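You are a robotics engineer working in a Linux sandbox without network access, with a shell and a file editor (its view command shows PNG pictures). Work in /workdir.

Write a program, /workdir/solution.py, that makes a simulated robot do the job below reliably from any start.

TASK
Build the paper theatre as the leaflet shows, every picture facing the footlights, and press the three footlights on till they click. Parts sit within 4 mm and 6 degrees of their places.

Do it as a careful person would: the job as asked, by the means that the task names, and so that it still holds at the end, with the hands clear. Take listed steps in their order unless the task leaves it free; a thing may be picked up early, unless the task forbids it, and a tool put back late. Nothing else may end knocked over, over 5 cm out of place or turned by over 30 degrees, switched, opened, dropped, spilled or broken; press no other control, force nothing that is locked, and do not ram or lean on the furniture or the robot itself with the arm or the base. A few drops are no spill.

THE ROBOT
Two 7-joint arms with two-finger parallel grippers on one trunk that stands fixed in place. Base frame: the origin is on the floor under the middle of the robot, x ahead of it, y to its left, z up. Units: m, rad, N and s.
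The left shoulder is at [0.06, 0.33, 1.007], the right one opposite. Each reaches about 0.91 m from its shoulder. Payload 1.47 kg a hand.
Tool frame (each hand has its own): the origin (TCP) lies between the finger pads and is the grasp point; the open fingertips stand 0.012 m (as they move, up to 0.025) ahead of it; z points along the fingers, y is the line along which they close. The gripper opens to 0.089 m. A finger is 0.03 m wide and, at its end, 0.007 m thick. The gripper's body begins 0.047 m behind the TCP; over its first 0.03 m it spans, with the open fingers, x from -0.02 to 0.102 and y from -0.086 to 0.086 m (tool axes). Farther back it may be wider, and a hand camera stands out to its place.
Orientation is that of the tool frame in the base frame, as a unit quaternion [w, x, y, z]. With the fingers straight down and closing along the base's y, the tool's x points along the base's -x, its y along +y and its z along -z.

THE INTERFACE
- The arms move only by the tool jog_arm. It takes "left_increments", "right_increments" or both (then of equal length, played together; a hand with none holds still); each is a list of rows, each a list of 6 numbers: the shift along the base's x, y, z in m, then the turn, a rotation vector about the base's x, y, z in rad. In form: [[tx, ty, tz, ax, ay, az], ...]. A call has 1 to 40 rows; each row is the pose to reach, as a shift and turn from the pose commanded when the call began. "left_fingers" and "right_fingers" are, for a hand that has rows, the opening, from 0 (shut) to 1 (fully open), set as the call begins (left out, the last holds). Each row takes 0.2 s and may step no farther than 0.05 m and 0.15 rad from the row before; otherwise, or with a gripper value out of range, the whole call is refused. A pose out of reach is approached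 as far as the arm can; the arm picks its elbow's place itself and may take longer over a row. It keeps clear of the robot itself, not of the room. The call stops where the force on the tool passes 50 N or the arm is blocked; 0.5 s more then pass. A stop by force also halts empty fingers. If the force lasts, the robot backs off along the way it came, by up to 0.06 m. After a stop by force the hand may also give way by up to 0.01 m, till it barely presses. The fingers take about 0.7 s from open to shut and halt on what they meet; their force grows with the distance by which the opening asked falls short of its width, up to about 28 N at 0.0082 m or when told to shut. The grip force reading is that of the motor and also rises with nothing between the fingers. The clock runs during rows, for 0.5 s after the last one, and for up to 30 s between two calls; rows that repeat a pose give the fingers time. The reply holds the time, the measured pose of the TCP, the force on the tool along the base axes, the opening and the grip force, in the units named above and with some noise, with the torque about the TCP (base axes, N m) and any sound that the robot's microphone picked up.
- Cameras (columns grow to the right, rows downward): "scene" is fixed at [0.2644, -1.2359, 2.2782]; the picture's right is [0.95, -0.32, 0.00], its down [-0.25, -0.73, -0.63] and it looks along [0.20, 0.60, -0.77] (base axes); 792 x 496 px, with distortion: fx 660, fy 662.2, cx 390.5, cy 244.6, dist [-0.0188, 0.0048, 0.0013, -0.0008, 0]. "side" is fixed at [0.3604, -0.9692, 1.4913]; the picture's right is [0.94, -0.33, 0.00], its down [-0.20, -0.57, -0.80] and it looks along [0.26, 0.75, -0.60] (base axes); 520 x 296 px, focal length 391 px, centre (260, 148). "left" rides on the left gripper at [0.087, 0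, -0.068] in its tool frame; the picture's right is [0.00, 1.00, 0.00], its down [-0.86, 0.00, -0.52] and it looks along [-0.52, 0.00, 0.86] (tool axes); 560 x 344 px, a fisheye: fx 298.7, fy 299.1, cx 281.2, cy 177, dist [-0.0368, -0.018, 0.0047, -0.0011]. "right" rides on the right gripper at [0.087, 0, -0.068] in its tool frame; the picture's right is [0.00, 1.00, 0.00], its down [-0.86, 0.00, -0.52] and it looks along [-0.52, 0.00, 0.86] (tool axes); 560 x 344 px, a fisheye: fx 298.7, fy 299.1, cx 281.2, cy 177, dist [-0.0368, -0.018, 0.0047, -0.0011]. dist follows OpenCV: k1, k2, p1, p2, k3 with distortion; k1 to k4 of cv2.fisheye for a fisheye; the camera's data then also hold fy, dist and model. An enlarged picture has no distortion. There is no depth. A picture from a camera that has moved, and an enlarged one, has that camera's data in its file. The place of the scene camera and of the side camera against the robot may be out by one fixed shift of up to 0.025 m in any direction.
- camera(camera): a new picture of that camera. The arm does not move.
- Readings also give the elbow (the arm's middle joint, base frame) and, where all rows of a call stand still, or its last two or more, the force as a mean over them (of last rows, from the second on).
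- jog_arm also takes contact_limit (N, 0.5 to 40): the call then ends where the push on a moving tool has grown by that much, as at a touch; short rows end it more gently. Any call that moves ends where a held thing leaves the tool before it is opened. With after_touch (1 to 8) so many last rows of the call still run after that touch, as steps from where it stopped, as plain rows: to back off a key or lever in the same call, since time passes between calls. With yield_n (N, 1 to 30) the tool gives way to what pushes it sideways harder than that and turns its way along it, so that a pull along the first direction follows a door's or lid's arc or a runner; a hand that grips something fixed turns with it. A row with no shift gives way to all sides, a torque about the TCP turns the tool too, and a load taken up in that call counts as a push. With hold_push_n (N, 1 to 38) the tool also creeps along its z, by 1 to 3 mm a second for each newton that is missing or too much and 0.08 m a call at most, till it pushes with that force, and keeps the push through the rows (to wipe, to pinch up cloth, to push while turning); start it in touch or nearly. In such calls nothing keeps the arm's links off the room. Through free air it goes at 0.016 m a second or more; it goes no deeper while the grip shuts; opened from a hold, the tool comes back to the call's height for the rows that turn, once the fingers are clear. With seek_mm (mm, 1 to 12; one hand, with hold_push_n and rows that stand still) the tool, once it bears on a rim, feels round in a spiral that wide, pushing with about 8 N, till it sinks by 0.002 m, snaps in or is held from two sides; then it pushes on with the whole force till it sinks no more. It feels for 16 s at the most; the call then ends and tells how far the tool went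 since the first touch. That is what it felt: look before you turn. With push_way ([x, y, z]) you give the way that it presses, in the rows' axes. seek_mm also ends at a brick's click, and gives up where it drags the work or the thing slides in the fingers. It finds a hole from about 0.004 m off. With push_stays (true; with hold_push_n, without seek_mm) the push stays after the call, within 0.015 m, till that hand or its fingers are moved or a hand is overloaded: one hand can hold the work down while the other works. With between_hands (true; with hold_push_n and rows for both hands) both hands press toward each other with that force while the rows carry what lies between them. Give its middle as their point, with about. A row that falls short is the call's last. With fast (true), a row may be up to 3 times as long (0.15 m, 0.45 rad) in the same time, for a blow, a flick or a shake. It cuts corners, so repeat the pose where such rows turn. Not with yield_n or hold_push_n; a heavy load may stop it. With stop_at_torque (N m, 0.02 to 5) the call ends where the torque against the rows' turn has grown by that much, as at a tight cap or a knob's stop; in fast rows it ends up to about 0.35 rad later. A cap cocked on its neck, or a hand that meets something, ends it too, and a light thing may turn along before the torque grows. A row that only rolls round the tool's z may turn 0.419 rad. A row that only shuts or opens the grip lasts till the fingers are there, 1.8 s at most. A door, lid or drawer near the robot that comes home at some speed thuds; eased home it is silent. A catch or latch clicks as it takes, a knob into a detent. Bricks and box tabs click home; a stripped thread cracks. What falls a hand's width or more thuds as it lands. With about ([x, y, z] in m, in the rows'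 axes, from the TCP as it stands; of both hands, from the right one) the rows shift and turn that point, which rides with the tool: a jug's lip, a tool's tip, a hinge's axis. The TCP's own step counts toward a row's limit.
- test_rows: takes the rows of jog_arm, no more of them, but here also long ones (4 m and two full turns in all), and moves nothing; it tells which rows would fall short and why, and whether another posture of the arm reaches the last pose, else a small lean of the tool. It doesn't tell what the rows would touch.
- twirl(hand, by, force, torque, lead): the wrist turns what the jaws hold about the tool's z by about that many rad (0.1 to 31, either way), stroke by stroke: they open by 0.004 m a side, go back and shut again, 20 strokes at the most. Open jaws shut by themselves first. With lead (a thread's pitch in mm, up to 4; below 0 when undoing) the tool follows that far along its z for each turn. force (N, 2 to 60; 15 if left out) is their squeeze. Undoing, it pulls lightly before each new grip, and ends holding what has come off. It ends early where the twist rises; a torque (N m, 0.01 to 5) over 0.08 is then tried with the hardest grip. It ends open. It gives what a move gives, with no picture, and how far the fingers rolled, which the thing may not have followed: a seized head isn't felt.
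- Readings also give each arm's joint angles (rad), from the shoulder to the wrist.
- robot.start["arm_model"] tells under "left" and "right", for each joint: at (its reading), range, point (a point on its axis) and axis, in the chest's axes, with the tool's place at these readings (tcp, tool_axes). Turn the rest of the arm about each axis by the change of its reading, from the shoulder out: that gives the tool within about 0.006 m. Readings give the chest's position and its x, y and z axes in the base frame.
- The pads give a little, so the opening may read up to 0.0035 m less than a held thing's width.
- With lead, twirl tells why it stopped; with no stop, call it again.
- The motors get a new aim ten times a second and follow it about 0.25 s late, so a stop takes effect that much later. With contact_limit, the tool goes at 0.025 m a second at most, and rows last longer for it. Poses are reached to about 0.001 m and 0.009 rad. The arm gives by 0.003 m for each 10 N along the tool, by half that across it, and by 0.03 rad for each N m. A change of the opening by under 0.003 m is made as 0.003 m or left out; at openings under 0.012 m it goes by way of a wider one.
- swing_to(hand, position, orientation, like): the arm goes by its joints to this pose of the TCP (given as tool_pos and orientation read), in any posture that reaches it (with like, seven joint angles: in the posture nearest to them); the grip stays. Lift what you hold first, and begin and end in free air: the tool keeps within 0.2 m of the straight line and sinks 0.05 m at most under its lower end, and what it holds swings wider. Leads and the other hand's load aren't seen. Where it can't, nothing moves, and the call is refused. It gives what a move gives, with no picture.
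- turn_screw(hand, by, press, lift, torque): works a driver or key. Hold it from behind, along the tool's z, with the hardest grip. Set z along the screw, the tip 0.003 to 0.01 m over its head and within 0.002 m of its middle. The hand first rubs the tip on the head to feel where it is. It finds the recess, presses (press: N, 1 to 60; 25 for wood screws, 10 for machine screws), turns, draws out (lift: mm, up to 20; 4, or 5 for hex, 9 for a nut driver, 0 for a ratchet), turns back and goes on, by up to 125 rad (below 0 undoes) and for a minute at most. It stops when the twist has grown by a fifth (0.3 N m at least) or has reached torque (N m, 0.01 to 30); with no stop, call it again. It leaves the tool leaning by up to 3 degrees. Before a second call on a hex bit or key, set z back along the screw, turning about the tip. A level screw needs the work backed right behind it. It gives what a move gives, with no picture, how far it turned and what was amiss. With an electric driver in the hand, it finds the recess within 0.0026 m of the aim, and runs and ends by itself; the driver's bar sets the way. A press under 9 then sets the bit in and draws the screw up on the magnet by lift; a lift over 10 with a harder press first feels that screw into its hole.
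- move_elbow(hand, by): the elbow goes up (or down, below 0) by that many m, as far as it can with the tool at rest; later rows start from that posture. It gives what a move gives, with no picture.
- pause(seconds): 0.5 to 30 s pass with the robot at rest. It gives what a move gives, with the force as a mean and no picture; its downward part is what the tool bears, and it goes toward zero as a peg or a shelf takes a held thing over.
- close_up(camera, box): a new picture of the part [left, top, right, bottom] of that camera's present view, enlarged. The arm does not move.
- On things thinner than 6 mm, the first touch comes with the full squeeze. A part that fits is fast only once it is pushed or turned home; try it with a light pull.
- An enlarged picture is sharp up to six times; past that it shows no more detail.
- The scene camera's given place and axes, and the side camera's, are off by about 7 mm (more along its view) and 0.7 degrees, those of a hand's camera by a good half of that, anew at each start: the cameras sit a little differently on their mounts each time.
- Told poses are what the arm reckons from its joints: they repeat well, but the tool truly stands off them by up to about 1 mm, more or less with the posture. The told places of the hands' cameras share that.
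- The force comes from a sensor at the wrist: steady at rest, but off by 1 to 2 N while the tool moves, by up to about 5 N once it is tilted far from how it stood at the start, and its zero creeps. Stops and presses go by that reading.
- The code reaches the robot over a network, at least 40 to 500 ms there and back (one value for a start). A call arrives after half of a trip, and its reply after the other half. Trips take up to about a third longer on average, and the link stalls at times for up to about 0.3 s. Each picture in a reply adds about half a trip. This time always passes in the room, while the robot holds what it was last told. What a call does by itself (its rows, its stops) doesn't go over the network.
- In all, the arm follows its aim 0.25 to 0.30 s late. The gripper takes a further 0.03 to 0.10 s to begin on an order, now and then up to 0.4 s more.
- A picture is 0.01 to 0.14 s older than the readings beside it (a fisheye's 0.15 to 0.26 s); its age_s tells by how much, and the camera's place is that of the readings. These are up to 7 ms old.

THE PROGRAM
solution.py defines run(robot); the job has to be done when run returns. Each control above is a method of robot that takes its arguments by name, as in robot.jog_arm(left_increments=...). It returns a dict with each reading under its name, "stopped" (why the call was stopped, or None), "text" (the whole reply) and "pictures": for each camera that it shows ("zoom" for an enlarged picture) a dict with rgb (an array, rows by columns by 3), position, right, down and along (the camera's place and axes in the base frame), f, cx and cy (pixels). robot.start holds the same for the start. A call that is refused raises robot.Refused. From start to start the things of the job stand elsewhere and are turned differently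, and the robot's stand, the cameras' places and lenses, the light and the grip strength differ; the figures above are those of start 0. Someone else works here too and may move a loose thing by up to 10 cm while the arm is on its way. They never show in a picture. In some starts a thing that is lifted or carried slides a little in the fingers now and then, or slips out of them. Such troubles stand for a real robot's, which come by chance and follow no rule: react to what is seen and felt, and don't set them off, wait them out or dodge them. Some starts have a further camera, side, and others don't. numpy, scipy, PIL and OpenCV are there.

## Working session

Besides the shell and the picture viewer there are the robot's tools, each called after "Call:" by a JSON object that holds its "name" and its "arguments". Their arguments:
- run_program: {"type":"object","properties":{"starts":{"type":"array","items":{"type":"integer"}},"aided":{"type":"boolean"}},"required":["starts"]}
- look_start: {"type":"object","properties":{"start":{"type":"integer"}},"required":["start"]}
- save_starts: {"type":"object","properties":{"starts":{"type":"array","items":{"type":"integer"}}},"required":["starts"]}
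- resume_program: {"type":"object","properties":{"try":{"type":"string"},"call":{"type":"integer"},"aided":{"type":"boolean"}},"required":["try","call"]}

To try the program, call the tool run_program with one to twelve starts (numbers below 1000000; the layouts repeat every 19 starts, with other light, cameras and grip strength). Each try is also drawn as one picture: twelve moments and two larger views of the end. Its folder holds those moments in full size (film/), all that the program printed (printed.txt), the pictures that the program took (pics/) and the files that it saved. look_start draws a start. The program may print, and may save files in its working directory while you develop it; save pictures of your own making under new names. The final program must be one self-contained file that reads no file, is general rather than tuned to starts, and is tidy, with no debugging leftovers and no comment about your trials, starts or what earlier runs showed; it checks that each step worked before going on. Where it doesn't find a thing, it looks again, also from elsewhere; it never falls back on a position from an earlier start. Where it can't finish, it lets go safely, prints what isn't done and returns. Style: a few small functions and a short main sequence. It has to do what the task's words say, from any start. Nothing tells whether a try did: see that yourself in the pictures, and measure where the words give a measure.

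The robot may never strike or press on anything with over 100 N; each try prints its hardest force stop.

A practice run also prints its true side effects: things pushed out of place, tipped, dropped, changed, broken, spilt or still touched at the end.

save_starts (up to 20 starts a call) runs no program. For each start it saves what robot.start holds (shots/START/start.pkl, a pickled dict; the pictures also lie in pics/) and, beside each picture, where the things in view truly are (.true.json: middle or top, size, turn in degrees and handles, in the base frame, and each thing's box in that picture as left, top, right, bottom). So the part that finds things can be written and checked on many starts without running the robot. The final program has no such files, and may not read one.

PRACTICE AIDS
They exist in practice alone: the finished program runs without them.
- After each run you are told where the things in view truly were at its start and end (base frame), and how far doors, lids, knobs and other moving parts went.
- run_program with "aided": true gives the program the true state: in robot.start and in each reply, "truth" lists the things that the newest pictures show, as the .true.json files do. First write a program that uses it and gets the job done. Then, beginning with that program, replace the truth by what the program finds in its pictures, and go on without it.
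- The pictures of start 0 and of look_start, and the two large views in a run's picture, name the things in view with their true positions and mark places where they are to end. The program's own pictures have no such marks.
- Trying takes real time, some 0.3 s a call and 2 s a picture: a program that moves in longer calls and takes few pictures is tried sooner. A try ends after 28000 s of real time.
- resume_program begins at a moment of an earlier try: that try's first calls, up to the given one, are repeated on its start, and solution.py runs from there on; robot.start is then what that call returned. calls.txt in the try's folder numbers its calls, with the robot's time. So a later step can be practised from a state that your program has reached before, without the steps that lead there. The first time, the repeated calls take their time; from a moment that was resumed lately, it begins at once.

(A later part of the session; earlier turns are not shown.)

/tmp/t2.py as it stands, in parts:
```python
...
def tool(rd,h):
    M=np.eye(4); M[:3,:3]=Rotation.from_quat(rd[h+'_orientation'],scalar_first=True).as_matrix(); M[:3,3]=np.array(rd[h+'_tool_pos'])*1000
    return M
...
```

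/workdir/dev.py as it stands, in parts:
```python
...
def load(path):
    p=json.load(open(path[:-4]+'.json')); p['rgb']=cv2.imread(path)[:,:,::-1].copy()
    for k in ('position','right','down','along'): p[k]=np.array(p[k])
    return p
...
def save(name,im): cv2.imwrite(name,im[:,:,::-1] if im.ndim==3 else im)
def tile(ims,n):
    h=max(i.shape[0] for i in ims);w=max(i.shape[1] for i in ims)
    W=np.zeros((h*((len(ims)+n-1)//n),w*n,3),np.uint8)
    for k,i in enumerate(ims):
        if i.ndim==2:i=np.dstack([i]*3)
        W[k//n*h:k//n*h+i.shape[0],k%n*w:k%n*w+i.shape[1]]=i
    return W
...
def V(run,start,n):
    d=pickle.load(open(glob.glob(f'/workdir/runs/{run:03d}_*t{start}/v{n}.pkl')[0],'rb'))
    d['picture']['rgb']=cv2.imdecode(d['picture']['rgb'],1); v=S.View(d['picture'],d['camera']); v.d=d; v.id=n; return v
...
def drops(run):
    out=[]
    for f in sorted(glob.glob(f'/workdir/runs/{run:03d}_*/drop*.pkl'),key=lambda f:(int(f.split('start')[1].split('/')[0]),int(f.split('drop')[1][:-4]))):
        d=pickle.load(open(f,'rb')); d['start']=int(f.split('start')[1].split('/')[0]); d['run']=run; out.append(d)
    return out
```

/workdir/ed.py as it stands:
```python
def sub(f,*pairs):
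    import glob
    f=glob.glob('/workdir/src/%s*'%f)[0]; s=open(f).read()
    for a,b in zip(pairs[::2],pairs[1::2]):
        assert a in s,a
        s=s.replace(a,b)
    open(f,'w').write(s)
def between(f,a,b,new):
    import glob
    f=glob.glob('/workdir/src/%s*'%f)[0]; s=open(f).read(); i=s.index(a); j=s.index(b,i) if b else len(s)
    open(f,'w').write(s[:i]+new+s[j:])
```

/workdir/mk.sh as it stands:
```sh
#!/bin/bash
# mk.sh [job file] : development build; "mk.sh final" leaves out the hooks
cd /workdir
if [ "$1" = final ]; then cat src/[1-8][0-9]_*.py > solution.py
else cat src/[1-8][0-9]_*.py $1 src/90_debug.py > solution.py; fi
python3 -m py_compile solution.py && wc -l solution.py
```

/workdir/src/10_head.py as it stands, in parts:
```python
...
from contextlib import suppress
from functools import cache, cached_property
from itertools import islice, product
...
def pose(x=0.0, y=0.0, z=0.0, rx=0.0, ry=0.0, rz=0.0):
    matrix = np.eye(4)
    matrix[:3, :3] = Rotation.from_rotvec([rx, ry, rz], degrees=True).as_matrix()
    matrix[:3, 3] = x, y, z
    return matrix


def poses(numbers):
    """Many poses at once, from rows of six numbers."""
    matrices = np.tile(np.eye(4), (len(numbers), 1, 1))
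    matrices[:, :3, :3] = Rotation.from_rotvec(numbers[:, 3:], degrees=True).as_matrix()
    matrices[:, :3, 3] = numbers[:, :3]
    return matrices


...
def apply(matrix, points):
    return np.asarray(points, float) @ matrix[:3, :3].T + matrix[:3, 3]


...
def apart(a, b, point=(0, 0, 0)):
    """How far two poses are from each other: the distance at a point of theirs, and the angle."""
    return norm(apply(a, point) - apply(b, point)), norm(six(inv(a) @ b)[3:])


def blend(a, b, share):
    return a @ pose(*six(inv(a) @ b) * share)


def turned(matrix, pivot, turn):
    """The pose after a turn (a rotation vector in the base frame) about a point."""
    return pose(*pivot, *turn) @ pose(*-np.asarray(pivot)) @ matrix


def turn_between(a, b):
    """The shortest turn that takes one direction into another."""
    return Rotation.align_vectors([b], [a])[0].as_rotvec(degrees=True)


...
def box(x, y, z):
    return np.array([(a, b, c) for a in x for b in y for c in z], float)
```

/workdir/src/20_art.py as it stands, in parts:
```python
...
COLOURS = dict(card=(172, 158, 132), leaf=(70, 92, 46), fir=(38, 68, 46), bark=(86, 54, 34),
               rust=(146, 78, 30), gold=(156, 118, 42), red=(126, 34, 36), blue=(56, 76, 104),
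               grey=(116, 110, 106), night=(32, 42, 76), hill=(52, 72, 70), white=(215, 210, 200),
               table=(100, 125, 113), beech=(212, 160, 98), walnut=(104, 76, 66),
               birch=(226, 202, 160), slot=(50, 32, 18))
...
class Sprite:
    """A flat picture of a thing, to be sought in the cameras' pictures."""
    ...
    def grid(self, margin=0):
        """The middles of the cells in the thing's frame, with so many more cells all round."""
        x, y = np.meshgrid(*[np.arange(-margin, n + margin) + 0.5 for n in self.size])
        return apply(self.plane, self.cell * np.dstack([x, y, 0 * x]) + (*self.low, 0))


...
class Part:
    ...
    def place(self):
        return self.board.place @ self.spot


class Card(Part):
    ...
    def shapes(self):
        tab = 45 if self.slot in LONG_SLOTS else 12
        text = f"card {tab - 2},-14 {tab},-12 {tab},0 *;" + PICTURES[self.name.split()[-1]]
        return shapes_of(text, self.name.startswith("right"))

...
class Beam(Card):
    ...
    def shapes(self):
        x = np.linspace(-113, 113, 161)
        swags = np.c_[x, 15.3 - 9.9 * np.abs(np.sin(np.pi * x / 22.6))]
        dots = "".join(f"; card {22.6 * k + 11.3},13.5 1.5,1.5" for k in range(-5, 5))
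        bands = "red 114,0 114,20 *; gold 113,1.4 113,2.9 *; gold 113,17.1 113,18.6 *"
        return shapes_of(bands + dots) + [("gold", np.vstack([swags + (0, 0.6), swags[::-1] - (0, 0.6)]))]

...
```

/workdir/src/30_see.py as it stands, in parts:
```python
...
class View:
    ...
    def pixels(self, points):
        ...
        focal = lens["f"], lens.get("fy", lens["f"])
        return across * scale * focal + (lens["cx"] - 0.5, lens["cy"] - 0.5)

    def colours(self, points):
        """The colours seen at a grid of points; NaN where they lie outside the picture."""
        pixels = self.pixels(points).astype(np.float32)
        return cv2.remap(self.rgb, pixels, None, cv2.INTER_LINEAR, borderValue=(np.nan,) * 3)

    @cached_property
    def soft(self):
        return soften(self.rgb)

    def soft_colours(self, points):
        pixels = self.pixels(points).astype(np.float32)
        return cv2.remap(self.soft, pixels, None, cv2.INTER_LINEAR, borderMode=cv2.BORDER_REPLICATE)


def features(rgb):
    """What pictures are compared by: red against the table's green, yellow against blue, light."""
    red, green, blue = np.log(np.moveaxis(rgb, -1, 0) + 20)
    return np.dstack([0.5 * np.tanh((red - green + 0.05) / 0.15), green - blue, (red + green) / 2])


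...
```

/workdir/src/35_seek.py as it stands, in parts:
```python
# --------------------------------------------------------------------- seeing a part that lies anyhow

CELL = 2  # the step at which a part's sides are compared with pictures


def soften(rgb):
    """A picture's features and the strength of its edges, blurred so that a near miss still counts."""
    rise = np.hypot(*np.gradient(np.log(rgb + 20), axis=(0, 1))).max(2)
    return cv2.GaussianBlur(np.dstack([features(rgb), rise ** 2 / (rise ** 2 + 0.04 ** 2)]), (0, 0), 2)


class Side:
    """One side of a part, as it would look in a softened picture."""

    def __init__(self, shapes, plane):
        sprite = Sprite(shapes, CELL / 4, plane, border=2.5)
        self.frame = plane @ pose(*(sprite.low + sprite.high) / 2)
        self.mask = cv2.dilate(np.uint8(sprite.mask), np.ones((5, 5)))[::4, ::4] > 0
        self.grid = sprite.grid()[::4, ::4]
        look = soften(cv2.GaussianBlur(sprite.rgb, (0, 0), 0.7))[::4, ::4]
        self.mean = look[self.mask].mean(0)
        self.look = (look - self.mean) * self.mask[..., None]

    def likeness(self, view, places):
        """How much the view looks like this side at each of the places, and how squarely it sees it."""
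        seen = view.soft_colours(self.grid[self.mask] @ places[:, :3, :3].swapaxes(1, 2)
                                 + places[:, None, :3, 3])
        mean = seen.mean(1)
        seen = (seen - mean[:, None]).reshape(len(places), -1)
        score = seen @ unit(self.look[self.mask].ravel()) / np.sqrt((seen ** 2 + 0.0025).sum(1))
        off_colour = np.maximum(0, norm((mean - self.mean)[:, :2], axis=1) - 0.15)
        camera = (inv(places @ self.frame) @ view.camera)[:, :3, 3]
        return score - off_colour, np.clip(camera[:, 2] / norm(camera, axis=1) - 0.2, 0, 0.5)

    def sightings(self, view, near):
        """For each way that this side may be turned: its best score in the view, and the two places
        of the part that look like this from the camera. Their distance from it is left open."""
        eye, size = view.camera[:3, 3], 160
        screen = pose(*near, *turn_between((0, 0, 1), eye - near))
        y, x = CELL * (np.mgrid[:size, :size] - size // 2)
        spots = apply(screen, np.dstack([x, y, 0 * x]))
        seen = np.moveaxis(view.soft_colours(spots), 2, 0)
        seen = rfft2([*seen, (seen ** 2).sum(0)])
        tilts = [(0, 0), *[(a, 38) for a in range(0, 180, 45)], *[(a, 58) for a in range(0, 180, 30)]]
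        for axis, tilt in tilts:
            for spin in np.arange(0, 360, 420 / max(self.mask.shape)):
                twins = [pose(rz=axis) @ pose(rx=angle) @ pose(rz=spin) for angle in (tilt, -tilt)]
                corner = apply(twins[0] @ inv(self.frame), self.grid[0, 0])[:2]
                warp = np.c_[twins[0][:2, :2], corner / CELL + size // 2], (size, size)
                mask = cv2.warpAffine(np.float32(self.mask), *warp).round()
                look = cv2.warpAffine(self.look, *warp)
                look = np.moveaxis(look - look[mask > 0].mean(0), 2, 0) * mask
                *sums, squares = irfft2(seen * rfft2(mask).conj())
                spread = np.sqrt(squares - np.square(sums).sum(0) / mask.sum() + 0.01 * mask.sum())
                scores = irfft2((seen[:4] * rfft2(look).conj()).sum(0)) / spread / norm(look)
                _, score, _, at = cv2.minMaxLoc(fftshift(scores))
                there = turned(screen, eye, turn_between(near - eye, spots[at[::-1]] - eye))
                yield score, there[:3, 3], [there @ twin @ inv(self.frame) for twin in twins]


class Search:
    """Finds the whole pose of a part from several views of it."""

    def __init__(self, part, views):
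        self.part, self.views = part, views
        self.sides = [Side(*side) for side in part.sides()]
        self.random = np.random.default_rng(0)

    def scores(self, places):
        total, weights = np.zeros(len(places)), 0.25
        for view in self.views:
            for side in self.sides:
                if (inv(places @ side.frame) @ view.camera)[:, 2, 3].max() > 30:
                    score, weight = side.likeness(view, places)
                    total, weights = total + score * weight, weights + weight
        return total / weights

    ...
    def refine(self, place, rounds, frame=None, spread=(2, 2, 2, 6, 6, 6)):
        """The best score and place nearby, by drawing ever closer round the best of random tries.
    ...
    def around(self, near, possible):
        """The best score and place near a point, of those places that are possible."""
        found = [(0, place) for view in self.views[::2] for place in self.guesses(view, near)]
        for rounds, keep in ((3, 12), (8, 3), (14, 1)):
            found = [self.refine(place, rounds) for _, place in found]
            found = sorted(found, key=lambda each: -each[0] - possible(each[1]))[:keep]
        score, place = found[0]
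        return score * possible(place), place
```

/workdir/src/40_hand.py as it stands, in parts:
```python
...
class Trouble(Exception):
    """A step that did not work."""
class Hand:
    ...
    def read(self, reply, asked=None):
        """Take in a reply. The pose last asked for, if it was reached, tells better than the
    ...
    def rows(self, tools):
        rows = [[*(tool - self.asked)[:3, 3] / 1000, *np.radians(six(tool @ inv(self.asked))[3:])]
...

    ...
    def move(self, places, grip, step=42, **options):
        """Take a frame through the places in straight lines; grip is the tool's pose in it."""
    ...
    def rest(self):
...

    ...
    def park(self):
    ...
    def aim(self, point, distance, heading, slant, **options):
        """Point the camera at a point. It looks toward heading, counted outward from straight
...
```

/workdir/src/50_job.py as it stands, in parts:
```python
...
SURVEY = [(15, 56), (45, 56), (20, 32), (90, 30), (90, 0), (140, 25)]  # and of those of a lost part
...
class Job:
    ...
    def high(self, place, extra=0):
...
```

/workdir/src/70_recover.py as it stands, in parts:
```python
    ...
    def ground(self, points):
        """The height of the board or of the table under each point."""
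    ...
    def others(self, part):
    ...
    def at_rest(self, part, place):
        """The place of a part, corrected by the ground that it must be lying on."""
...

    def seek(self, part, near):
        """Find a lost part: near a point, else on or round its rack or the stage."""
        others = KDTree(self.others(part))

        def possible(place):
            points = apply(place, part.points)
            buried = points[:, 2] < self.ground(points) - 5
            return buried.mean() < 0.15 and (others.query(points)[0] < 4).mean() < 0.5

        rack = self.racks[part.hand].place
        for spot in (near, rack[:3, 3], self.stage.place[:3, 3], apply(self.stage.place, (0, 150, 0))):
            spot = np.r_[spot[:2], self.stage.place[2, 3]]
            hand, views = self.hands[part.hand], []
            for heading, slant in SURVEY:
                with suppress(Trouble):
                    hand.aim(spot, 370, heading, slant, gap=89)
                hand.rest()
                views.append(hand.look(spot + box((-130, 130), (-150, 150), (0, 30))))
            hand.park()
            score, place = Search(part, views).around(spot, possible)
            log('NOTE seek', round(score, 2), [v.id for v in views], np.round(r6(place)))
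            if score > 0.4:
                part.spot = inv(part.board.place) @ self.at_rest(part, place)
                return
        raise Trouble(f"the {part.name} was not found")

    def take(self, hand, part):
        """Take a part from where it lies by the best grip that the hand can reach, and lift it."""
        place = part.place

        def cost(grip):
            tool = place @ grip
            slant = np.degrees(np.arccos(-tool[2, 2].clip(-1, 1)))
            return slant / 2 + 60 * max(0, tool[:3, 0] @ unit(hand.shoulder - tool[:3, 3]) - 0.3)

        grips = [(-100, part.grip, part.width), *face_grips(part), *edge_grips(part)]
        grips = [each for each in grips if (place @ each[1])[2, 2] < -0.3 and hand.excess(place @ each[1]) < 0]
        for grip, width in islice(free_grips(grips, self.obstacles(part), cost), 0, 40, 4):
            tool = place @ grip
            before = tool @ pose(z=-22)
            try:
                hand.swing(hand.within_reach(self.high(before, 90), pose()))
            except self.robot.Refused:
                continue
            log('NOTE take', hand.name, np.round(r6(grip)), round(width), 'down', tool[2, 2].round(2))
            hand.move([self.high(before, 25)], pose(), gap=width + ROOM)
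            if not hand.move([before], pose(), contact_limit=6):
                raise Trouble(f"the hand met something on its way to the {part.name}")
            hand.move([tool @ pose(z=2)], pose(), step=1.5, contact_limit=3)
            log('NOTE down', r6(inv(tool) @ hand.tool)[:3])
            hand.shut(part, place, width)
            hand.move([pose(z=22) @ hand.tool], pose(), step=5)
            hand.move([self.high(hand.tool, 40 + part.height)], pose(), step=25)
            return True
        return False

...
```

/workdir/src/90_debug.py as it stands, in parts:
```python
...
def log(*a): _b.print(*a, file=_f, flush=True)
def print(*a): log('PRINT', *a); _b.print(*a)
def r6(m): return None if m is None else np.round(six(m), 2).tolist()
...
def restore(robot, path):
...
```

View /workdir/v/a.png

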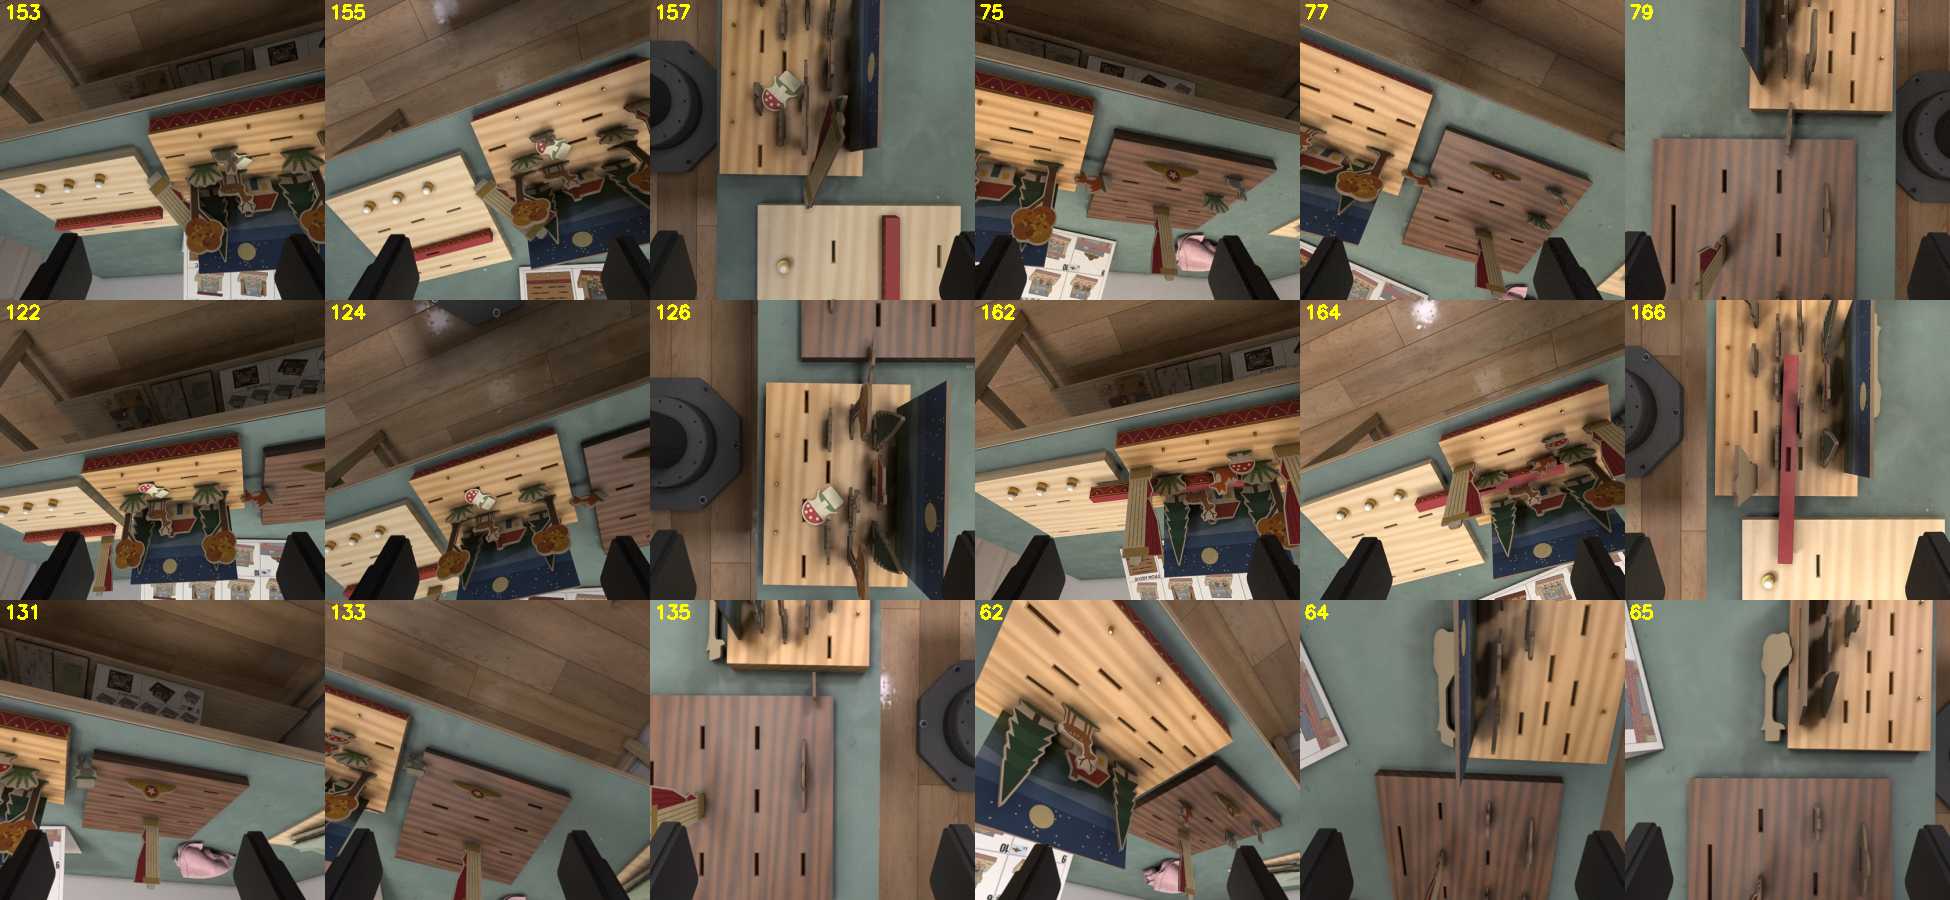

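```bash
cd /workdir && export OMP_NUM_THREADS=1 && cat > cases.py <<'E'
from dev import *
from sol import *
import re,os
NM={'backdrop':'night sky','left pillar':'left curtain','right pillar':'right curtain','crest':'star','left oak':'left oak','right oak':'right oak'}
class Fake:
    Refused=KeyError
    def __init__(s,n): s.start=pickle.load(open(f'/workdir/shots/{n%19}/start.pkl','rb'))
def job_at(run,start,call):
    job=Job(Fake(start)); fs={int(f.split('ck')[-1][:-4]):f for f in glob.glob(f'/workdir/runs/{run:03d}_start{start}/ck*.pkl')}
    d=pickle.load(open(fs[max(k for k in fs if k<=call)],'rb')); boards=[job.stage,*job.racks.values(),job.beam]
    job.clear=d['clear']
    for b,(b.place,b.holes) in zip(boards,d['boards']): pass
    for p,(k,p.spot,p.tilt) in zip(job.parts,d['spots']): p.board=boards[k]
    return job
def listing(runs):
    out=[]
    for d in drops(32): out.append(dict(run=32,start=d['start'],name=d['name'],views=d['views'],near=d['c'],d=d))
    for run in runs:
        for f in sorted(glob.glob(f'/workdir/runs/{run:03d}_*/log.txt')):
            start=int(f.split('start')[1].split('/')[0]); drop=None
            for l in open(f):
                if l.startswith('====='): name=' '.join(l.split()[1:-1])
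                if l.startswith('NOTE drop'): drop=int(l.split()[2]),[float(x) for x in l.split('[')[1].strip(']\n').split()]
                if l.startswith('NOTE seek') and drop:
                    out.append(dict(run=run,start=start,name=name,views=eval(re.search(r'\[.*?\]',l)[0]),call=drop[0],at=drop[1])); drop=None
    return out
def case(c):
    if 'd' in c:
        d=c['d']; job=Job(Fake(c['start'])); job.stage.place=d['stage']
        for k in job.racks: job.racks[k].place=d['racks'][k]
        for p in job.parts:
            if p.name in d['lost']: p.spot=pose(z=-700)
            elif p.name not in d['todo']: p.board,p.spot=job.stage,pose(*p.slot)
            elif type(p) is Card: p.spot=pose(*d['todo'][p.name])
        near=c['near'].copy()
    else:
        job=job_at(c['run'],c['start'],c['call']); near=apply(job.stage.place,c['at'])
    near[2]=job.stage.place[2,3]
    part=[p for p in job.parts if p.name==c['name']][0]; views=[V(c['run'],c['start'],n) for n in c['views']]
    m=(part.sprite.low+part.sprite.high)/2; part.mid=np.array([m[0],0,m[1]])
    n=NM.get(c['name'],c['name'].split()[-1]); T=[np.array(x['centre'])*1000 for v in views for x in v.d['truth'] or [] if x['name'].startswith(n)]
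    twins=[apply(p.place,part.mid) for p in job.parts if p is not part and p.name.split()[-1]==n]
    T=[t for t in T if all(norm(t-w)>12 for w in twins)]
    return job,part,views,near,(min(T,key=lambda t:norm(t-near)) if T else None)
def draw(v,card,p,size=200,span=70):
    im=v.picture['rgb'].copy()
    y=card.width/2*np.sign(apply(inv(p),v.camera[:3,3])[1])
    c=v.pixels(apply(p,card.middle)); k=size/(2*span*1.6)
    im=cv2.warpAffine(im,np.array([[k,0,size/2-k*c[0]],[0,k,size/2-k*c[1]]]),(size,size))
    for _,q in card.shapes()[:2]:
        px=(v.pixels(apply(p,np.c_[q[:,0],0*q[:,0]+y,q[:,1]]))-c)*k+size/2
        cv2.polylines(im,[(px*16).astype(np.int32)],True,(0,255,255),1,cv2.LINE_AA,4)
    return im
E
python3 - <<'E'
from cases import *
L=listing([34]); print(len(L))
ims=[]
for i,ks in ((57,(0,1,2)),(52,(0,1,2)),(58,(0,1,2)),(60,(0,1,2))):
    job,part,views,near,t=case(L[i]); print(i,part.name,t,views[0].rgb.shape,views[0].picture['f'])
    for k in ks:
        v=views[k]; x,y=v.pixels(t).astype(int); ims.append(cv2.resize(v.picture['rgb'][y-50:y+50,x-50:x+50],None,fx=2.6,fy=2.6,interpolation=cv2.INTER_CUBIC))
save('v/a.png',tile(ims,6))
E
```

```text
61
57 deer [537. 124. 779.] (560, 560, 3) 418.4
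52 hare [584.  47. 766.] (560, 560, 3) 432.1
58 fox [534.  49. 777.] (560, 560, 3) 416.5
60 right pillar [ 526. -186.  809.] (560, 560, 3) 416.5
```

View /workdir/v/a.png

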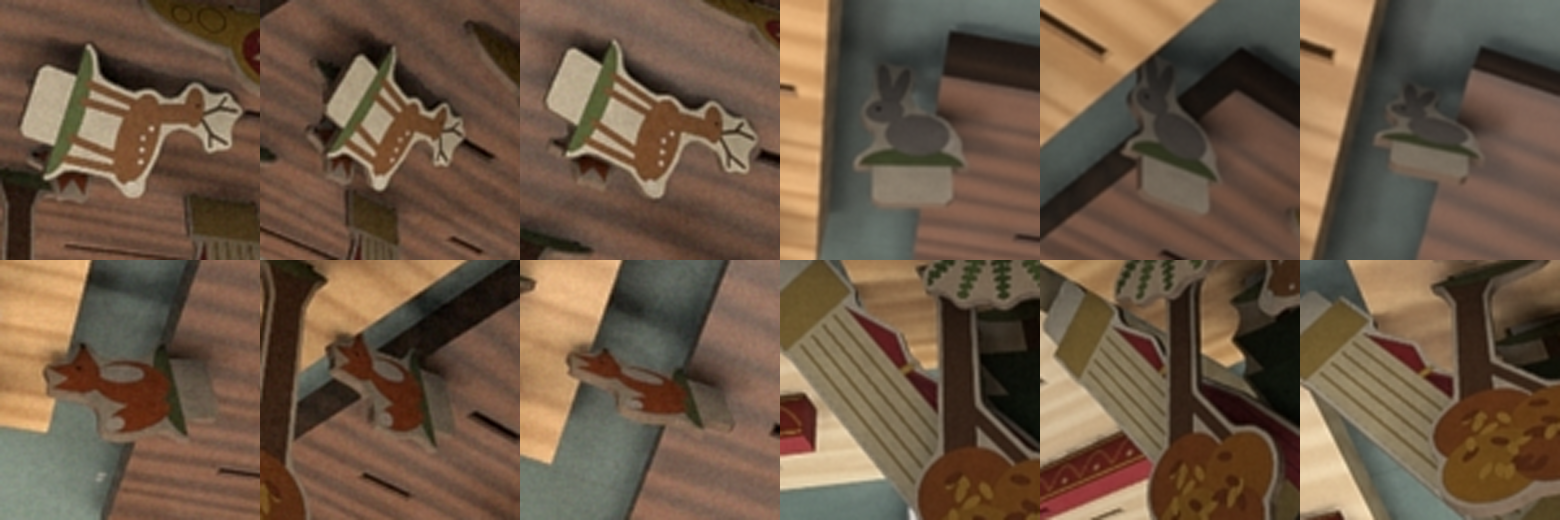

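```bash
cd /workdir && export OMP_NUM_THREADS=1 && cp src/35_seek.py v/35_old.py && python3 - <<'E'
from ed import *
between('30','    @cached_property','def features','\n')
sub('30','(np.nan,) * 3)\n\n\n','(np.nan,) * 3)\n\n\n')
sub('10','import cache, cached_property','import cache')
open('src/35_seek.py','w').write('''# --------------------------------------------------------------------- seeing a part that lies anyhow

CELL = 2  # the step at which a part's sides are compared with pictures
P = dict(front=(1.5, 1.5, 1, 0.3), back=(0, 0, 0.5, 1), tol=0.15, lam=1, blam=3, btol=0.04, sigma=1.6, bias=0)


def soften(rgb):
    """A picture's features and the strength of its edges, blurred so that a near miss still counts."""
    rise = np.hypot(*np.gradient(np.log(rgb + 20), axis=(0, 1))).max(2)
    return cv2.GaussianBlur(np.dstack([features(rgb), rise ** 2 / (rise ** 2 + 0.04 ** 2)]), (0, 0), P['sigma'])


class SoftView:
    """A softened view that knows how far off the other parts are, which may hide the one sought."""

    def __init__(self, view, others):
        self.view, self.eye, self.soft = view, view.camera[:3, 3], soften(view.rgb)
        self.depth = np.full(view.rgb.shape[:2], 1e4, np.float32)
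        pixels = view.pixels(others).round().astype(int)[:, ::-1].clip(0, np.subtract(self.depth.shape, 1))
        np.minimum.at(self.depth, tuple(pixels.T), norm(others - self.eye, axis=1))
        self.depth = cv2.morphologyEx(self.depth, cv2.MORPH_OPEN, np.ones((9, 9)))

    def at(self, points):
        """What is seen toward each point of a grid, and whether the point itself is in sight."""
        pixels = self.view.pixels(points).astype(np.float32)
        seen = cv2.remap(self.soft, pixels, None, cv2.INTER_LINEAR, borderMode=cv2.BORDER_REPLICATE)
        return seen, cv2.remap(self.depth, pixels, None, cv2.INTER_NEAREST) > norm(points - self.eye, axis=2)


class Side:
    """One side of a part, as it would look in a softened picture. A printed side is told by its
    print; a blank one by its outline and its even colour."""

    def __init__(self, shapes, plane):
        self.blank = len({colour for colour, _ in shapes} - {"slot"}) == 1
        self.weights = np.float32(P['back'] if self.blank else P['front'])
        sprite = Sprite(shapes, CELL / 4, plane, border=2.5)
        self.frame = plane @ pose(*(sprite.low + sprite.high) / 2)
        self.grid, inside = sprite.grid()[::4, ::4], np.uint8(sprite.mask)
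        self.mask = (cv2.dilate(inside, np.ones((5, 5))) if self.blank else inside)[::4, ::4] > 0
        self.core = cv2.erode(inside, np.ones((11, 11)))[::4, ::4][self.mask] > 0
        if not self.blank:
            sprite.rgb[~sprite.mask] = COLOURS["grey"]
        self.look = soften(cv2.GaussianBlur(sprite.rgb, (0, 0), 0.7))[::4, ::4]

    def likeness(self, view, places):
        """How much the view looks like this side at each of the places, and how well it sees it."""
        seen, shown = view.at(self.grid[self.mask] @ places[:, :3, :3].swapaxes(1, 2) + places[:, None, :3, 3])
        look, share = self.look[self.mask], shown / (shown.sum(1, keepdims=True) + 1e-3)
        if self.blank:
            off_colour = (norm((seen - look)[..., :2] - (0.02, -0.04), axis=2) * share)[:, self.core].sum(1) / self.core.mean()
            off_colour = P['blam'] * np.maximum(0, off_colour - P['btol']) + P['bias']
        else:
            off_colour = norm((share[:, None] @ (seen - look))[:, 0, :2], axis=1)
            off_colour = P['lam'] * np.maximum(0, off_colour - P['tol'])
        seen, look = ((each - share[:, None] @ each) * self.weights for each in (seen, look))
        both, spread, own = (np.einsum("ijk,ijk,ij->i", a, b, share) for a, b in ((seen, look), (seen, seen), (look, look)))
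        eye = (inv(places @ self.frame) @ (*view.eye, 1))[:, :3]
        squarely = np.clip(eye[:, 2] / norm(eye, axis=1) - 0.2, 0, 0.5)
        return both / np.sqrt((spread + 0.01) * (own + 0.001)) - off_colour, squarely * shown.mean(1) ** 2

    def sightings(self, view, near):
        """For each way that this side may be turned: its best score in the view, and the two places
        of the part that look like this from the camera. Their distance from it is left open."""
        size = 160
        screen = pose(*near, *turn_between((0, 0, 1), view.eye - near))
        y, x = CELL * (np.mgrid[:size, :size] - size // 2)
        spots = apply(screen, np.dstack([x, y, 0 * x]))
        seen = np.moveaxis(view.at(spots)[0] * self.weights, 2, 0)
        seen = rfft2([*seen, (seen ** 2).sum(0)])
        tilts = [(0, 0), *[(a, 38) for a in range(0, 180, 45)], *[(a, 58) for a in range(0, 180, 30)]]
        for axis, tilt in tilts:
            for spin in np.arange(0, 360, 420 / max(self.mask.shape)):
                twins = [pose(rz=axis) @ pose(rx=angle) @ pose(rz=spin) for angle in (tilt, -tilt)]
                corner = apply(twins[0] @ inv(self.frame), self.grid[0, 0])[:2]
                warp = np.c_[twins[0][:2, :2], corner / CELL + size // 2], (size, size)
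                mask = cv2.warpAffine(np.float32(self.mask), *warp).round()
                look = cv2.warpAffine(self.look * self.weights, *warp)
                look = np.moveaxis(look - look[mask > 0].mean(0), 2, 0) * mask
                *sums, squares = irfft2(seen * rfft2(mask).conj())
                spread = np.sqrt(squares - np.square(sums).sum(0) / mask.sum() + 0.01 * mask.sum())
                scores = irfft2((seen[:4] * rfft2(look).conj()).sum(0)) / spread / norm(look)
                _, score, _, at = cv2.minMaxLoc(fftshift(scores))
                there = turned(screen, view.eye, turn_between(near - view.eye, spots[at[::-1]] - view.eye))
                yield score, there[:3, 3], [there @ twin @ inv(self.frame) for twin in twins]


'''+open('v/35_old.py').read().split('\n\n\n')[3].replace('''    def __init__(self, part, views):
        self.part, self.views = part, views
''','''    def __init__(self, part, views, others):
        self.part, self.views = part, [SoftView(view, others) for view in views]
''').replace('(inv(places @ side.frame) @ view.camera)[:, 2, 3].max()','(inv(places @ side.frame) @ (*view.eye, 1))[:, 2].max()').replace('view.camera[:3, 3]','view.eye')+'\n\n\n')
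E
cat > p5.py <<'E'
from cases import *
import sys
cv2.setNumThreads(1); L=listing([34])
for i in map(int,sys.argv[1:]):
    job,part,views,near,t=case(L[i])
    if t is None or t[2]<700 or part.name=='beam': continue
    s=Search(part,views,job.others(part)); n=1200 if part.name=='backdrop' else 6000
    R=Rotation.random(n,random_state=1).as_rotvec(degrees=True); Q=pose(*t)@poses(np.c_[0*R,R])@pose(*-part.mid)
    sc=np.concatenate([s.scores(q) for q in np.array_split(Q,n//100)])
    F=[s.refine(q,6,pose(*part.mid),(0.3,0.3,0.3,6,6,6)) for q in Q[np.argsort(-sc)[:12]]]
    if os.path.exists(f'v/s{i}.pkl'): F.append(s.refine(pickle.load(open(f'v/s{i}.pkl','rb'))[1],6))
    F=[f for f in F if norm(apply(f[1],part.mid)-t)<6]
    sc,p=s.refine(max(F,key=lambda f:f[0])[1],14)
    pickle.dump(p,open(f'v/t{i}.pkl','wb')); print(i,part.name,round(sc,2),np.round(apply(p,part.mid)-t).astype(int),'front' if sum(apply(inv(p),v.camera[:3,3])[1] for v in views)<0 else 'back',flush=True)
E
time (python3 p5.py $(seq 0 2 60) > v/o1.txt 2>&1 & python3 p5.py $(seq 1 2 60) > v/o2.txt 2>&1; wait); cat v/o1.txt v/o2.txt | sort -n | paste - - -
```

```text
0 cottage 0.68 [ 0 -1  0] back	1 deer 0.46 [ 3  0 -3] front	2 fox 0.51 [ 0  0 -2] front
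3 toadstool 0.5 [0 0 1] front	4 right pillar 0.73 [ 1 -1  0] back	6 crest 0.77 [-1 -1  0] front
7 backdrop 0.72 [-1  0 -2] front	8 right pine 0.63 [0 0 0] back	9 left oak 0.62 [0 0 0] back
10 right fern 0.57 [ 0  0 -1] back	11 left pillar 0.74 [-1  0  1] back	13 crest 0.75 [-1  1  2] back
15 right pine 0.63 [0 1 1] back	16 left oak 0.54 [-1 -1 -1] front	17 right fern 0.47 [ 4 -3 -3] front
18 left pine 0.61 [-1  0 -2] front	19 right oak 0.52 [-2  1  1] front	20 left fern 0.54 [ 4  2 -5] front
23 crest 0.54 [ 4  2 -3] front	24 left pine 0.49 [1 0 0] back	26 left fern 0.49 [ 4  2 -4] front
27 hare 0.37 [ 7  0 -5] front	29 crest 0.48 [0 1 0] front	30 left pine 0.64 [2 1 1] back
31 right oak 0.56 [ 2  0 -1] front	32 left fern 0.74 [0 0 1] front	33 hare 0.44 [ 2  0 -1] front
35 crest 0.6 [1 0 0] front	36 cottage 0.77 [ 1  1 -1] front	37 deer 0.32 [1 0 0] front
38 fox 0.45 [ 4  1 -4] front	39 toadstool 0.7 [ 1  0 -1] front	42 backdrop 0.74 [ 0 -1 -1] front
43 right pine 0.63 [1 0 0] back	44 left oak 0.57 [-1 -1  2] front	45 right fern 0.63 [ 1 -1  1] back
46 left pillar 0.74 [ 0  0 -1] back	48 cottage 0.66 [-1  1  0] back	49 left pine 0.73 [0 0 1] back
50 right oak 0.6 [0 0 1] back	51 left fern 0.74 [0 0 0] back	52 hare 0.44 [-1 -1  1] front
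54 backdrop 0.67 [-1  1  1] back	55 right pine 0.8 [-2  0  0] front	56 cottage 0.69 [1 1 0] front
57 deer 0.61 [ 0 -1  0] front	58 fox 0.5 [-1  1  1] front	59 toadstool 0.69 [1 0 1] front
60 right pillar 0.51 [1 0 0] front		
real	3m40.605s
user	6m19.623s
sys	0m2.041s
```

```bash
cd /workdir && export OMP_NUM_THREADS=1 && python3 - <<'E'
from ed import *
between('70','    def seek(','    def take(','''    def possible(self, part, others, place):
        """Whether a part can lie at a place: borne by the ground or other parts, and in neither."""
        points = apply(place, part.points)
        above, beside = points[:, 2] - self.ground(points), others.query(points)[0]
        return (above < -5).mean() < 0.15 and (beside < 4).mean() < 0.5 and min(*above, *beside) < 8

    def survey(self, hand, near):
        views = []
        for heading, slant in SURVEY:
            with suppress(Trouble):
                hand.aim(near, 370, heading, slant, gap=89)
            hand.rest()
            views.append(hand.look(near + box((-130, 130), (-150, 150), (0, 30))))
        hand.park()
        return views

    def seek(self, part, near):
        """Find a lost part: near a point, else on or round its rack or the stage."""
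        others, stage = self.others(part), self.stage.place
        for x, y, _ in (near, self.racks[part.hand].place[:3, 3], *apply(stage, [(0, 0, 0), (0, 150, 0)])):
            near = np.array([x, y, stage[2, 3]])
            search = Search(part, self.survey(self.hands[part.hand], near), others)
            score, place = search.around(near, partial(self.possible, part, KDTree(others)))
            log('NOTE seek', round(score, 2), [v.view.id for v in search.views], np.round(r6(place)))
            if score > 0.4:
                part.spot = inv(part.board.place) @ self.at_rest(part, place)
                return
        raise Trouble(f"the {part.name} was not found")

''')
sub('10','import cache','import cache, partial')
sub('35','''            found = sorted(found, key=lambda each: -each[0] - possible(each[1]))[:keep]
''','''            found = sorted(found, key=lambda each: -each[0] - possible(each[1]))
            if keep == 3: self.found = [f for f in found if possible(f[1])]
            found = found[:keep]
''')
E
cat > p4.py <<'E'
from cases import *
import time,sys
cv2.setNumThreads(1); L=listing(eval(os.environ.get('RUNS','[34]'))); exec(os.environ.get('X',''))
for i in map(int,sys.argv[1:]):
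    job,part,views,near,t=case(L[i]); t0=time.time()
    if part.name=='backdrop' or part.name=='beam' and t is None and 'BEAM' not in os.environ: continue
    o=job.others(part); s=Search(part,views,o)
    sc,p=s.around(near,partial(job.possible,part,KDTree(o)))
    pickle.dump([(sc,p)]+s.found,open(f'v/f{i}.pkl','wb'))
    if t is None: t=np.zeros(3)
    tp=pickle.load(open(f'v/t{i}.pkl','rb')) if os.path.exists(f'v/t{i}.pkl') else None
    ok=lambda p:norm(apply(p,part.mid)-t)<10 and (tp is None or apart(p,tp)[1]<25)
    fb=lambda p:'F' if sum(apply(inv(p),v.camera[:3,3])[1] for v in views)<0 else 'B'
    bad=[f for f in s.found if not ok(f[1])][:1]
    print(i,part.name[-7:],'ok' if ok(p) else 'BAD' if t[2]>700 else 'none','%.2f%s'%(sc,fb(p)),*['/%.2f%s'%(b[0],fb(b[1])) for b in bad],'e%d'%min(99,norm(apply(p,part.mid)-t)),'%ds'%(time.time()-t0),flush=True)
E
cat > both.sh <<'E'
#!/bin/bash
# both.sh script items... : two processes
export OMP_NUM_THREADS=1; s=$1; shift; a=(); b=(); k=0
for i in "$@"; do if (( k++ % 2 )); then b+=($i); else a+=($i); fi; done
python3 $s "${a[@]}" > v/o1.txt 2>&1 & python3 $s "${b[@]}" > v/o2.txt 2>&1; wait; cat v/o1.txt v/o2.txt | sort -n | paste - - - -
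E
chmod +x both.sh; ./both.sh p4.py $(seq 0 60)
```

```text
0 cottage ok 0.68B /0.36F e1 11s	1 deer BAD 0.47F /0.47F e13 9s	2 fox BAD 0.51F /0.51F e18 6s	3 adstool BAD 0.42F /0.40B e99 5s
4  pillar ok 0.73B /0.45F e1 19s	6 crest ok 0.77F /0.24F e0 9s	8 ht pine ok 0.63B /0.41B e0 15s	9 eft oak ok 0.62B /0.25F e0 15s
10 ht fern ok 0.57B /0.48B e0 7s	11  pillar ok 0.74B /0.29F e2 20s	13 crest ok 0.75B /0.26B e2 9s	15 ht pine BAD 0.45F /0.45F e99 15s
16 eft oak BAD 0.18F /0.18F e80 15s	17 ht fern BAD 0.50B /0.49B e99 7s	18 ft pine ok 0.61F /0.32F e1 14s	19 ght oak BAD 0.23F /0.29F e99 14s
20 ft fern BAD 0.45F /0.45F e99 6s	21 hare none 0.45B /0.41B e99 6s	23 crest BAD 0.51F /0.18F e10 9s	24 ft pine ok 0.49B /0.32F e0 15s
25 ght oak none 0.26B /0.25B e99 15s	26 ft fern BAD 0.60B /0.59B e93 7s	27 hare BAD 0.49B /0.49B e99 6s	29 crest BAD 0.35B /0.35B e99 9s
30 ft pine ok 0.64B /0.41B e2 16s	31 ght oak ok 0.56F /0.54F e6 14s	32 ft fern ok 0.74F /0.18F e1 6s	33 hare BAD 0.42B /0.41B e99 5s
35 crest ok 0.60F /0.57F e1 8s	36 cottage ok 0.77F /0.25F e1 11s	37 deer ok 0.32F /0.33F e2 9s	38 fox BAD 0.30F /0.29F e99 6s
39 adstool ok 0.70F /0.42F e1 5s	40  pillar none 0.40F /0.39F e99 18s	43 ht pine ok 0.63B /0.41B e0 14s	44 eft oak ok 0.56F /0.31F e3 13s
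45 ht fern ok 0.63B /0.41B e1 6s	46  pillar ok 0.74B /0.44B e0 18s	48 cottage ok 0.66B /0.42F e1 21s	49 ft pine ok 0.73B /0.49B e0 27s
50 ght oak ok 0.60B /0.38B e1 28s	51 ft fern ok 0.74B /0.36F e0 13s	52 hare ok 0.44F /0.33F e2 10s	55 ht pine ok 0.80F /0.47F e1 27s
56 cottage ok 0.69F /0.42F e1 21s	57 deer ok 0.61F /0.43F e1 17s	58 fox ok 0.50F /0.30F e1 13s	59 adstool ok 0.69F /0.36F e1 10s
60  pillar BAD 0.47F /0.46F e99 37s			
```

```bash
cd /workdir && for s in 14 15 8; do grep -E "fingers/hand_over|fingers/shut/hand_over|NOTE over" runs/034_start$s/log.txt | sed -E 's/ n2 at \[.*q / q /; s/ t[0-9.]+ / /; s/fingers.(shut.)?hand_over.retrieve//' | paste - - - | tr -s ' '; done; grep -B6 "found no way" runs/034_start4/log.txt | head -8 | cut -c1-200
```

```text
NOTE over left [-13. 0. -22. 0. 0. 0.] z [ 0.4 0.7 -0.5] [ 0.5 -0.7 -0.5]	 #152 l q [-1.0, -0.3, 1.4, 2.0, 1.5, 0.6, -0.7] 	 #153 r q [-1.4, -0.2, 1.6, 1.9, 1.4, 0.9, -0.1] 
NOTE over right [ 8. 0. 72. 0. 180. 0.] z [-0.1 -1. -0. ] [0.1 1. 0. ]	 #162 r q [-0.1, 0.3, 0.3, 1.9, 1.7, 1.3, 2.3] 	 #163 l q [-0.0, 0.3, -0.0, 1.9, 1.5, 1.6, -0.7] 
NOTE over right [ 27. 0. -12. 0. -30. 0.] z [-0.1 -0.6 -0.8] [ 0.4 0.7 -0.6]	 #197 r q [2.4, -0.5, -1.8, 1.8, 0.3, 0.4, -2.8] 	 #198 l q [-0.2, 0.6, 0.7, 1.1, 0.2, 1.4, -1.1] 
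NOTE over left [ -8. 0. 113. 177. -0. 31.] z [0.1 1. 0.1] [-0.2 -0.9 -0.3]	 #209 l q [0.0, 0.5, 0.2, 1.4, 1.2, 1.4, -1.4] 	 #210 r q [-0.4, 0.4, 0.4, 1.9, 1.6, 1.5, -1.9] 
NOTE over right [ 28. 0. -4. 0. -45. 0.] z [ 0.1 -0.5 -0.9] [ 0.6 0.7 -0.3]	 #510 r q [2.5, -0.6, -2.0, 1.8, -1.8, -0.2, -0.8] 	 #511 l q [-2.1, -0.8, 1.7, 1.1, 1.4, 1.7, 0.4] 
NOTE over left [-26. 0. 39. 165. -0. 72.] z [0. 1. 0.] [-0. -1. -0.]	 #519 l q [-0.1, 0.5, 0.4, 1.6, 1.5, 1.3, -1.1] 	 #520 r q [-0.8, 0.8, 1.2, 1.7, 1.1, 1.0, -1.0] 
NOTE over left [ 5. 0. -22. 0. 0. 0.] z [ 0.5 0.8 -0. ] [ 0.4 -0.9 -0.3]	 #146 l q [0.1, -0.2, 0.4, 2.2, 1.7, 0.7, -0.2] 	 #147 r q [0.8, -0.3, -0.4, 2.5, 2.1, 0.7, -0.5] 
NOTE over right [ 8. 0. 72. 0. 180. 0.] z [ 0. -1. -0.] [-0. 1. 0.]	 #155 r q [-1.0, 1.4, 1.7, 2.2, 0.3, 0.4, -2.7] 	 #156 l q [-0.1, 0.1, 0.1, 2.1, 1.5, 1.5, -0.2] 
NOTE over right [-34. 0. 24. 0. 30. 0.] z [ 0.2 -0.8 -0.6] [ 0.5 0.7 -0.5]	 #283 r q [1.1, -0.2, -0.5, 2.2, 1.2, 0.3, -1.8] 	 #284 l q [-0.6, -0.2, 0.8, 2.0, 1.1, 1.1, -0.6] 
NOTE over left [ 13. 0. 48. 0. 180. 0.] z [ 0.3 1. -0. ] [ 0.1 -0.9 -0.3]	 #293 l q [0.8, -0.0, -0.5, 2.1, 1.5, 1.1, -3.0] 	 #294 r q [1.8, -0.9, -1.1, 2.4, 1.6, 0.3, -0.2] 
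NOTE over right [ 28. 0. -7. 0. -30. 0.] z [ 0.3 -1. -0. ] [0.2 1. 0.2]	 #311 r q [2.1, -0.3, -1.7, 2.2, 1.9, 1.1, 1.9] 	 #312 l q [0.7, -0.1, -0.5, 2.3, 1.8, 1.2, -1.0] 
NOTE over left [-18. 0. 73. 177. -0. 31.] z [ 0.3 0.9 -0.1] [-0.5 -0.9 0.1]	 #329 l q [0.2, 0.6, -0.1, 1.5, 1.5, 1.9, -0.6] 	 #330 r q [0.7, -0.3, -0.5, 2.4, 1.7, 1.0, -0.7] 
IN [-2.31, -1.42, 16.01, -0.26, 0.12, 0.09]
  #1055 t1969.5 l insert/put/put n9 at [614.5, -251.3, 903.8] e [-1.7, -0.6, 15.9, 0.0, 0.2, 0.1] F [0.6, 0.6, 1.1] gap 2.7 23.4 q [0.6, 1.0, 0.3, 0.9, 0.5, 0.8, -1.2] stopped in row 5 (
IN [-1.96, -2.06, 15.93, -0.18, 0.05, 0.12]
PRINT Trouble with the right oak: the right oak does not go in
  #1056 t1972.0 r hands_up/retrieve n9 at [429.2, -295.8, 1071.4] e [-0.5, 0.3, -0.0, 0.1, -0.1, 0.0] F [-1.1, 0.4, 0.4] gap 0.0 20.7 q [0.3, -0.7, -0.1, 2.5, -0.2, 0.9, -2.8] 
  #1057 t1975.2 l hands_up/retrieve n9 at [614.2, -251.4, 1071.6] e [-0.3, -0.1, 0.2, -0.3, 0.1, -0.0] F [0.4, 0.5, 0.3] gap 2.7 23.4 q [0.6, 0.9, 0.3, 0.7, 0.4, 1.0, -1.0] 
PRINT Trouble with the right oak: it found no way there; nothing moved
PRINT Trouble with the right oak: it found no way there; nothing moved
```

```bash
cd /workdir && tail -8 runs/034_start4/calls.txt; tail -9 runs/034_start14/calls.txt; tail -32 runs/034_start14/log.txt | grep -E "^  #|line" | cut -c1-220; tail -22 runs/034_start4/log.txt | grep -A1 -E "line" | grep -v "^--" | cut -c1-150 | tail -10
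```

```text
1053 1965.9 s jog_arm
1054 1967.7 s jog_arm
1055 1969.5 s jog_arm
1056 1972.0 s jog_arm
1057 1975.2 s jog_arm
1058 1976.8 s swing_to
1059 1977.9 s swing_to
1060 1979.0 s swing_to
158 384.3 s swing_to
159 385.7 s jog_arm
160 389.9 s jog_arm
161 391.4 s jog_arm
162 392.7 s jog_arm
163 395.4 s jog_arm
164 398.0 s swing_to
165 399.2 s swing_to
166 400.4 s swing_to
  File "solution.py", line 1441, in run
  File "solution.py", line 1336, in run
  File "solution.py", line 1363, in build
  File "solution.py", line 1314, in hands_up
  File "solution.py", line 690, in swing
  File "solution.py", line 1411, in call
  File "solution.py", line 1314, in hands_up
    hand.swing(self.high(self.racks[hand.name].place @ pose(y=-60), 170) @ from_above(hand.name))
  File "solution.py", line 690, in swing
    self.read(self.robot.swing_to(hand=self.name, position=(tool[:3, 3] / 1000).tolist(),
  File "solution.py", line 1411, in call
    _calls[0] += 1; r = getattr(s._r, n)(**k); _truth[0] = r.get('truth') or _truth[0]; return r
```

```bash
cd /workdir && cp e.py edrop.py && cat > e.py <<'E'
FROM=14
def run(robot):
    job=restore(robot,'034_start14/ck97'); h=job.hands['right']; part=job.parts[1]
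    q=lambda:np.round(h.reply['right_joint angles'],1).tolist()
    print(r6(h.tool),q(),r6(job.hands['left'].tool))
    goal=job.high(job.stage.place @ pose(-140 * h.side), 70) @ part.grip
    r=robot.test_rows(**h.rows([blend(h.tool,goal,k/4) for k in (1,2,3,4)])); print({k:v for k,v in r.items() if k!='pictures'})
    r=robot.test_rows(**h.rows([pose(z=10)@h.tool])); print(r['text'])
    r=robot.test_rows(**h.rows([h.tool@pose(rz=a) for a in (40,80,120)])); print(r['text'])
    def sw(tool,**k):
        x,y,z,w=Rotation.from_matrix(tool[:3,:3]).as_quat()
        try: h.read(robot.swing_to(hand='right',position=(tool[:3,3]/1000).tolist(),orientation=[w,x,y,z],**k)); print('ok',k,q(),h.reply['text'].split('\n')[0]); return True
        except robot.Refused as e: print('no',k,e)
    t0,q0=h.tool,h.reply['right_joint angles']
    for k in (dict(like=[0,-0.6,0,2.3,0,1.4,-2.3]),dict(like=[0,0.3,0,1.5,0,1.3,-1.5]),dict(like=list(q0)),{}):
        if sw(goal,**k): sw(t0,like=list(q0))
    h.move([h.tool@pose(rz=-30)],pose()); print(q())
E
./mk.sh e.py
```

```text
1460 solution.py
```

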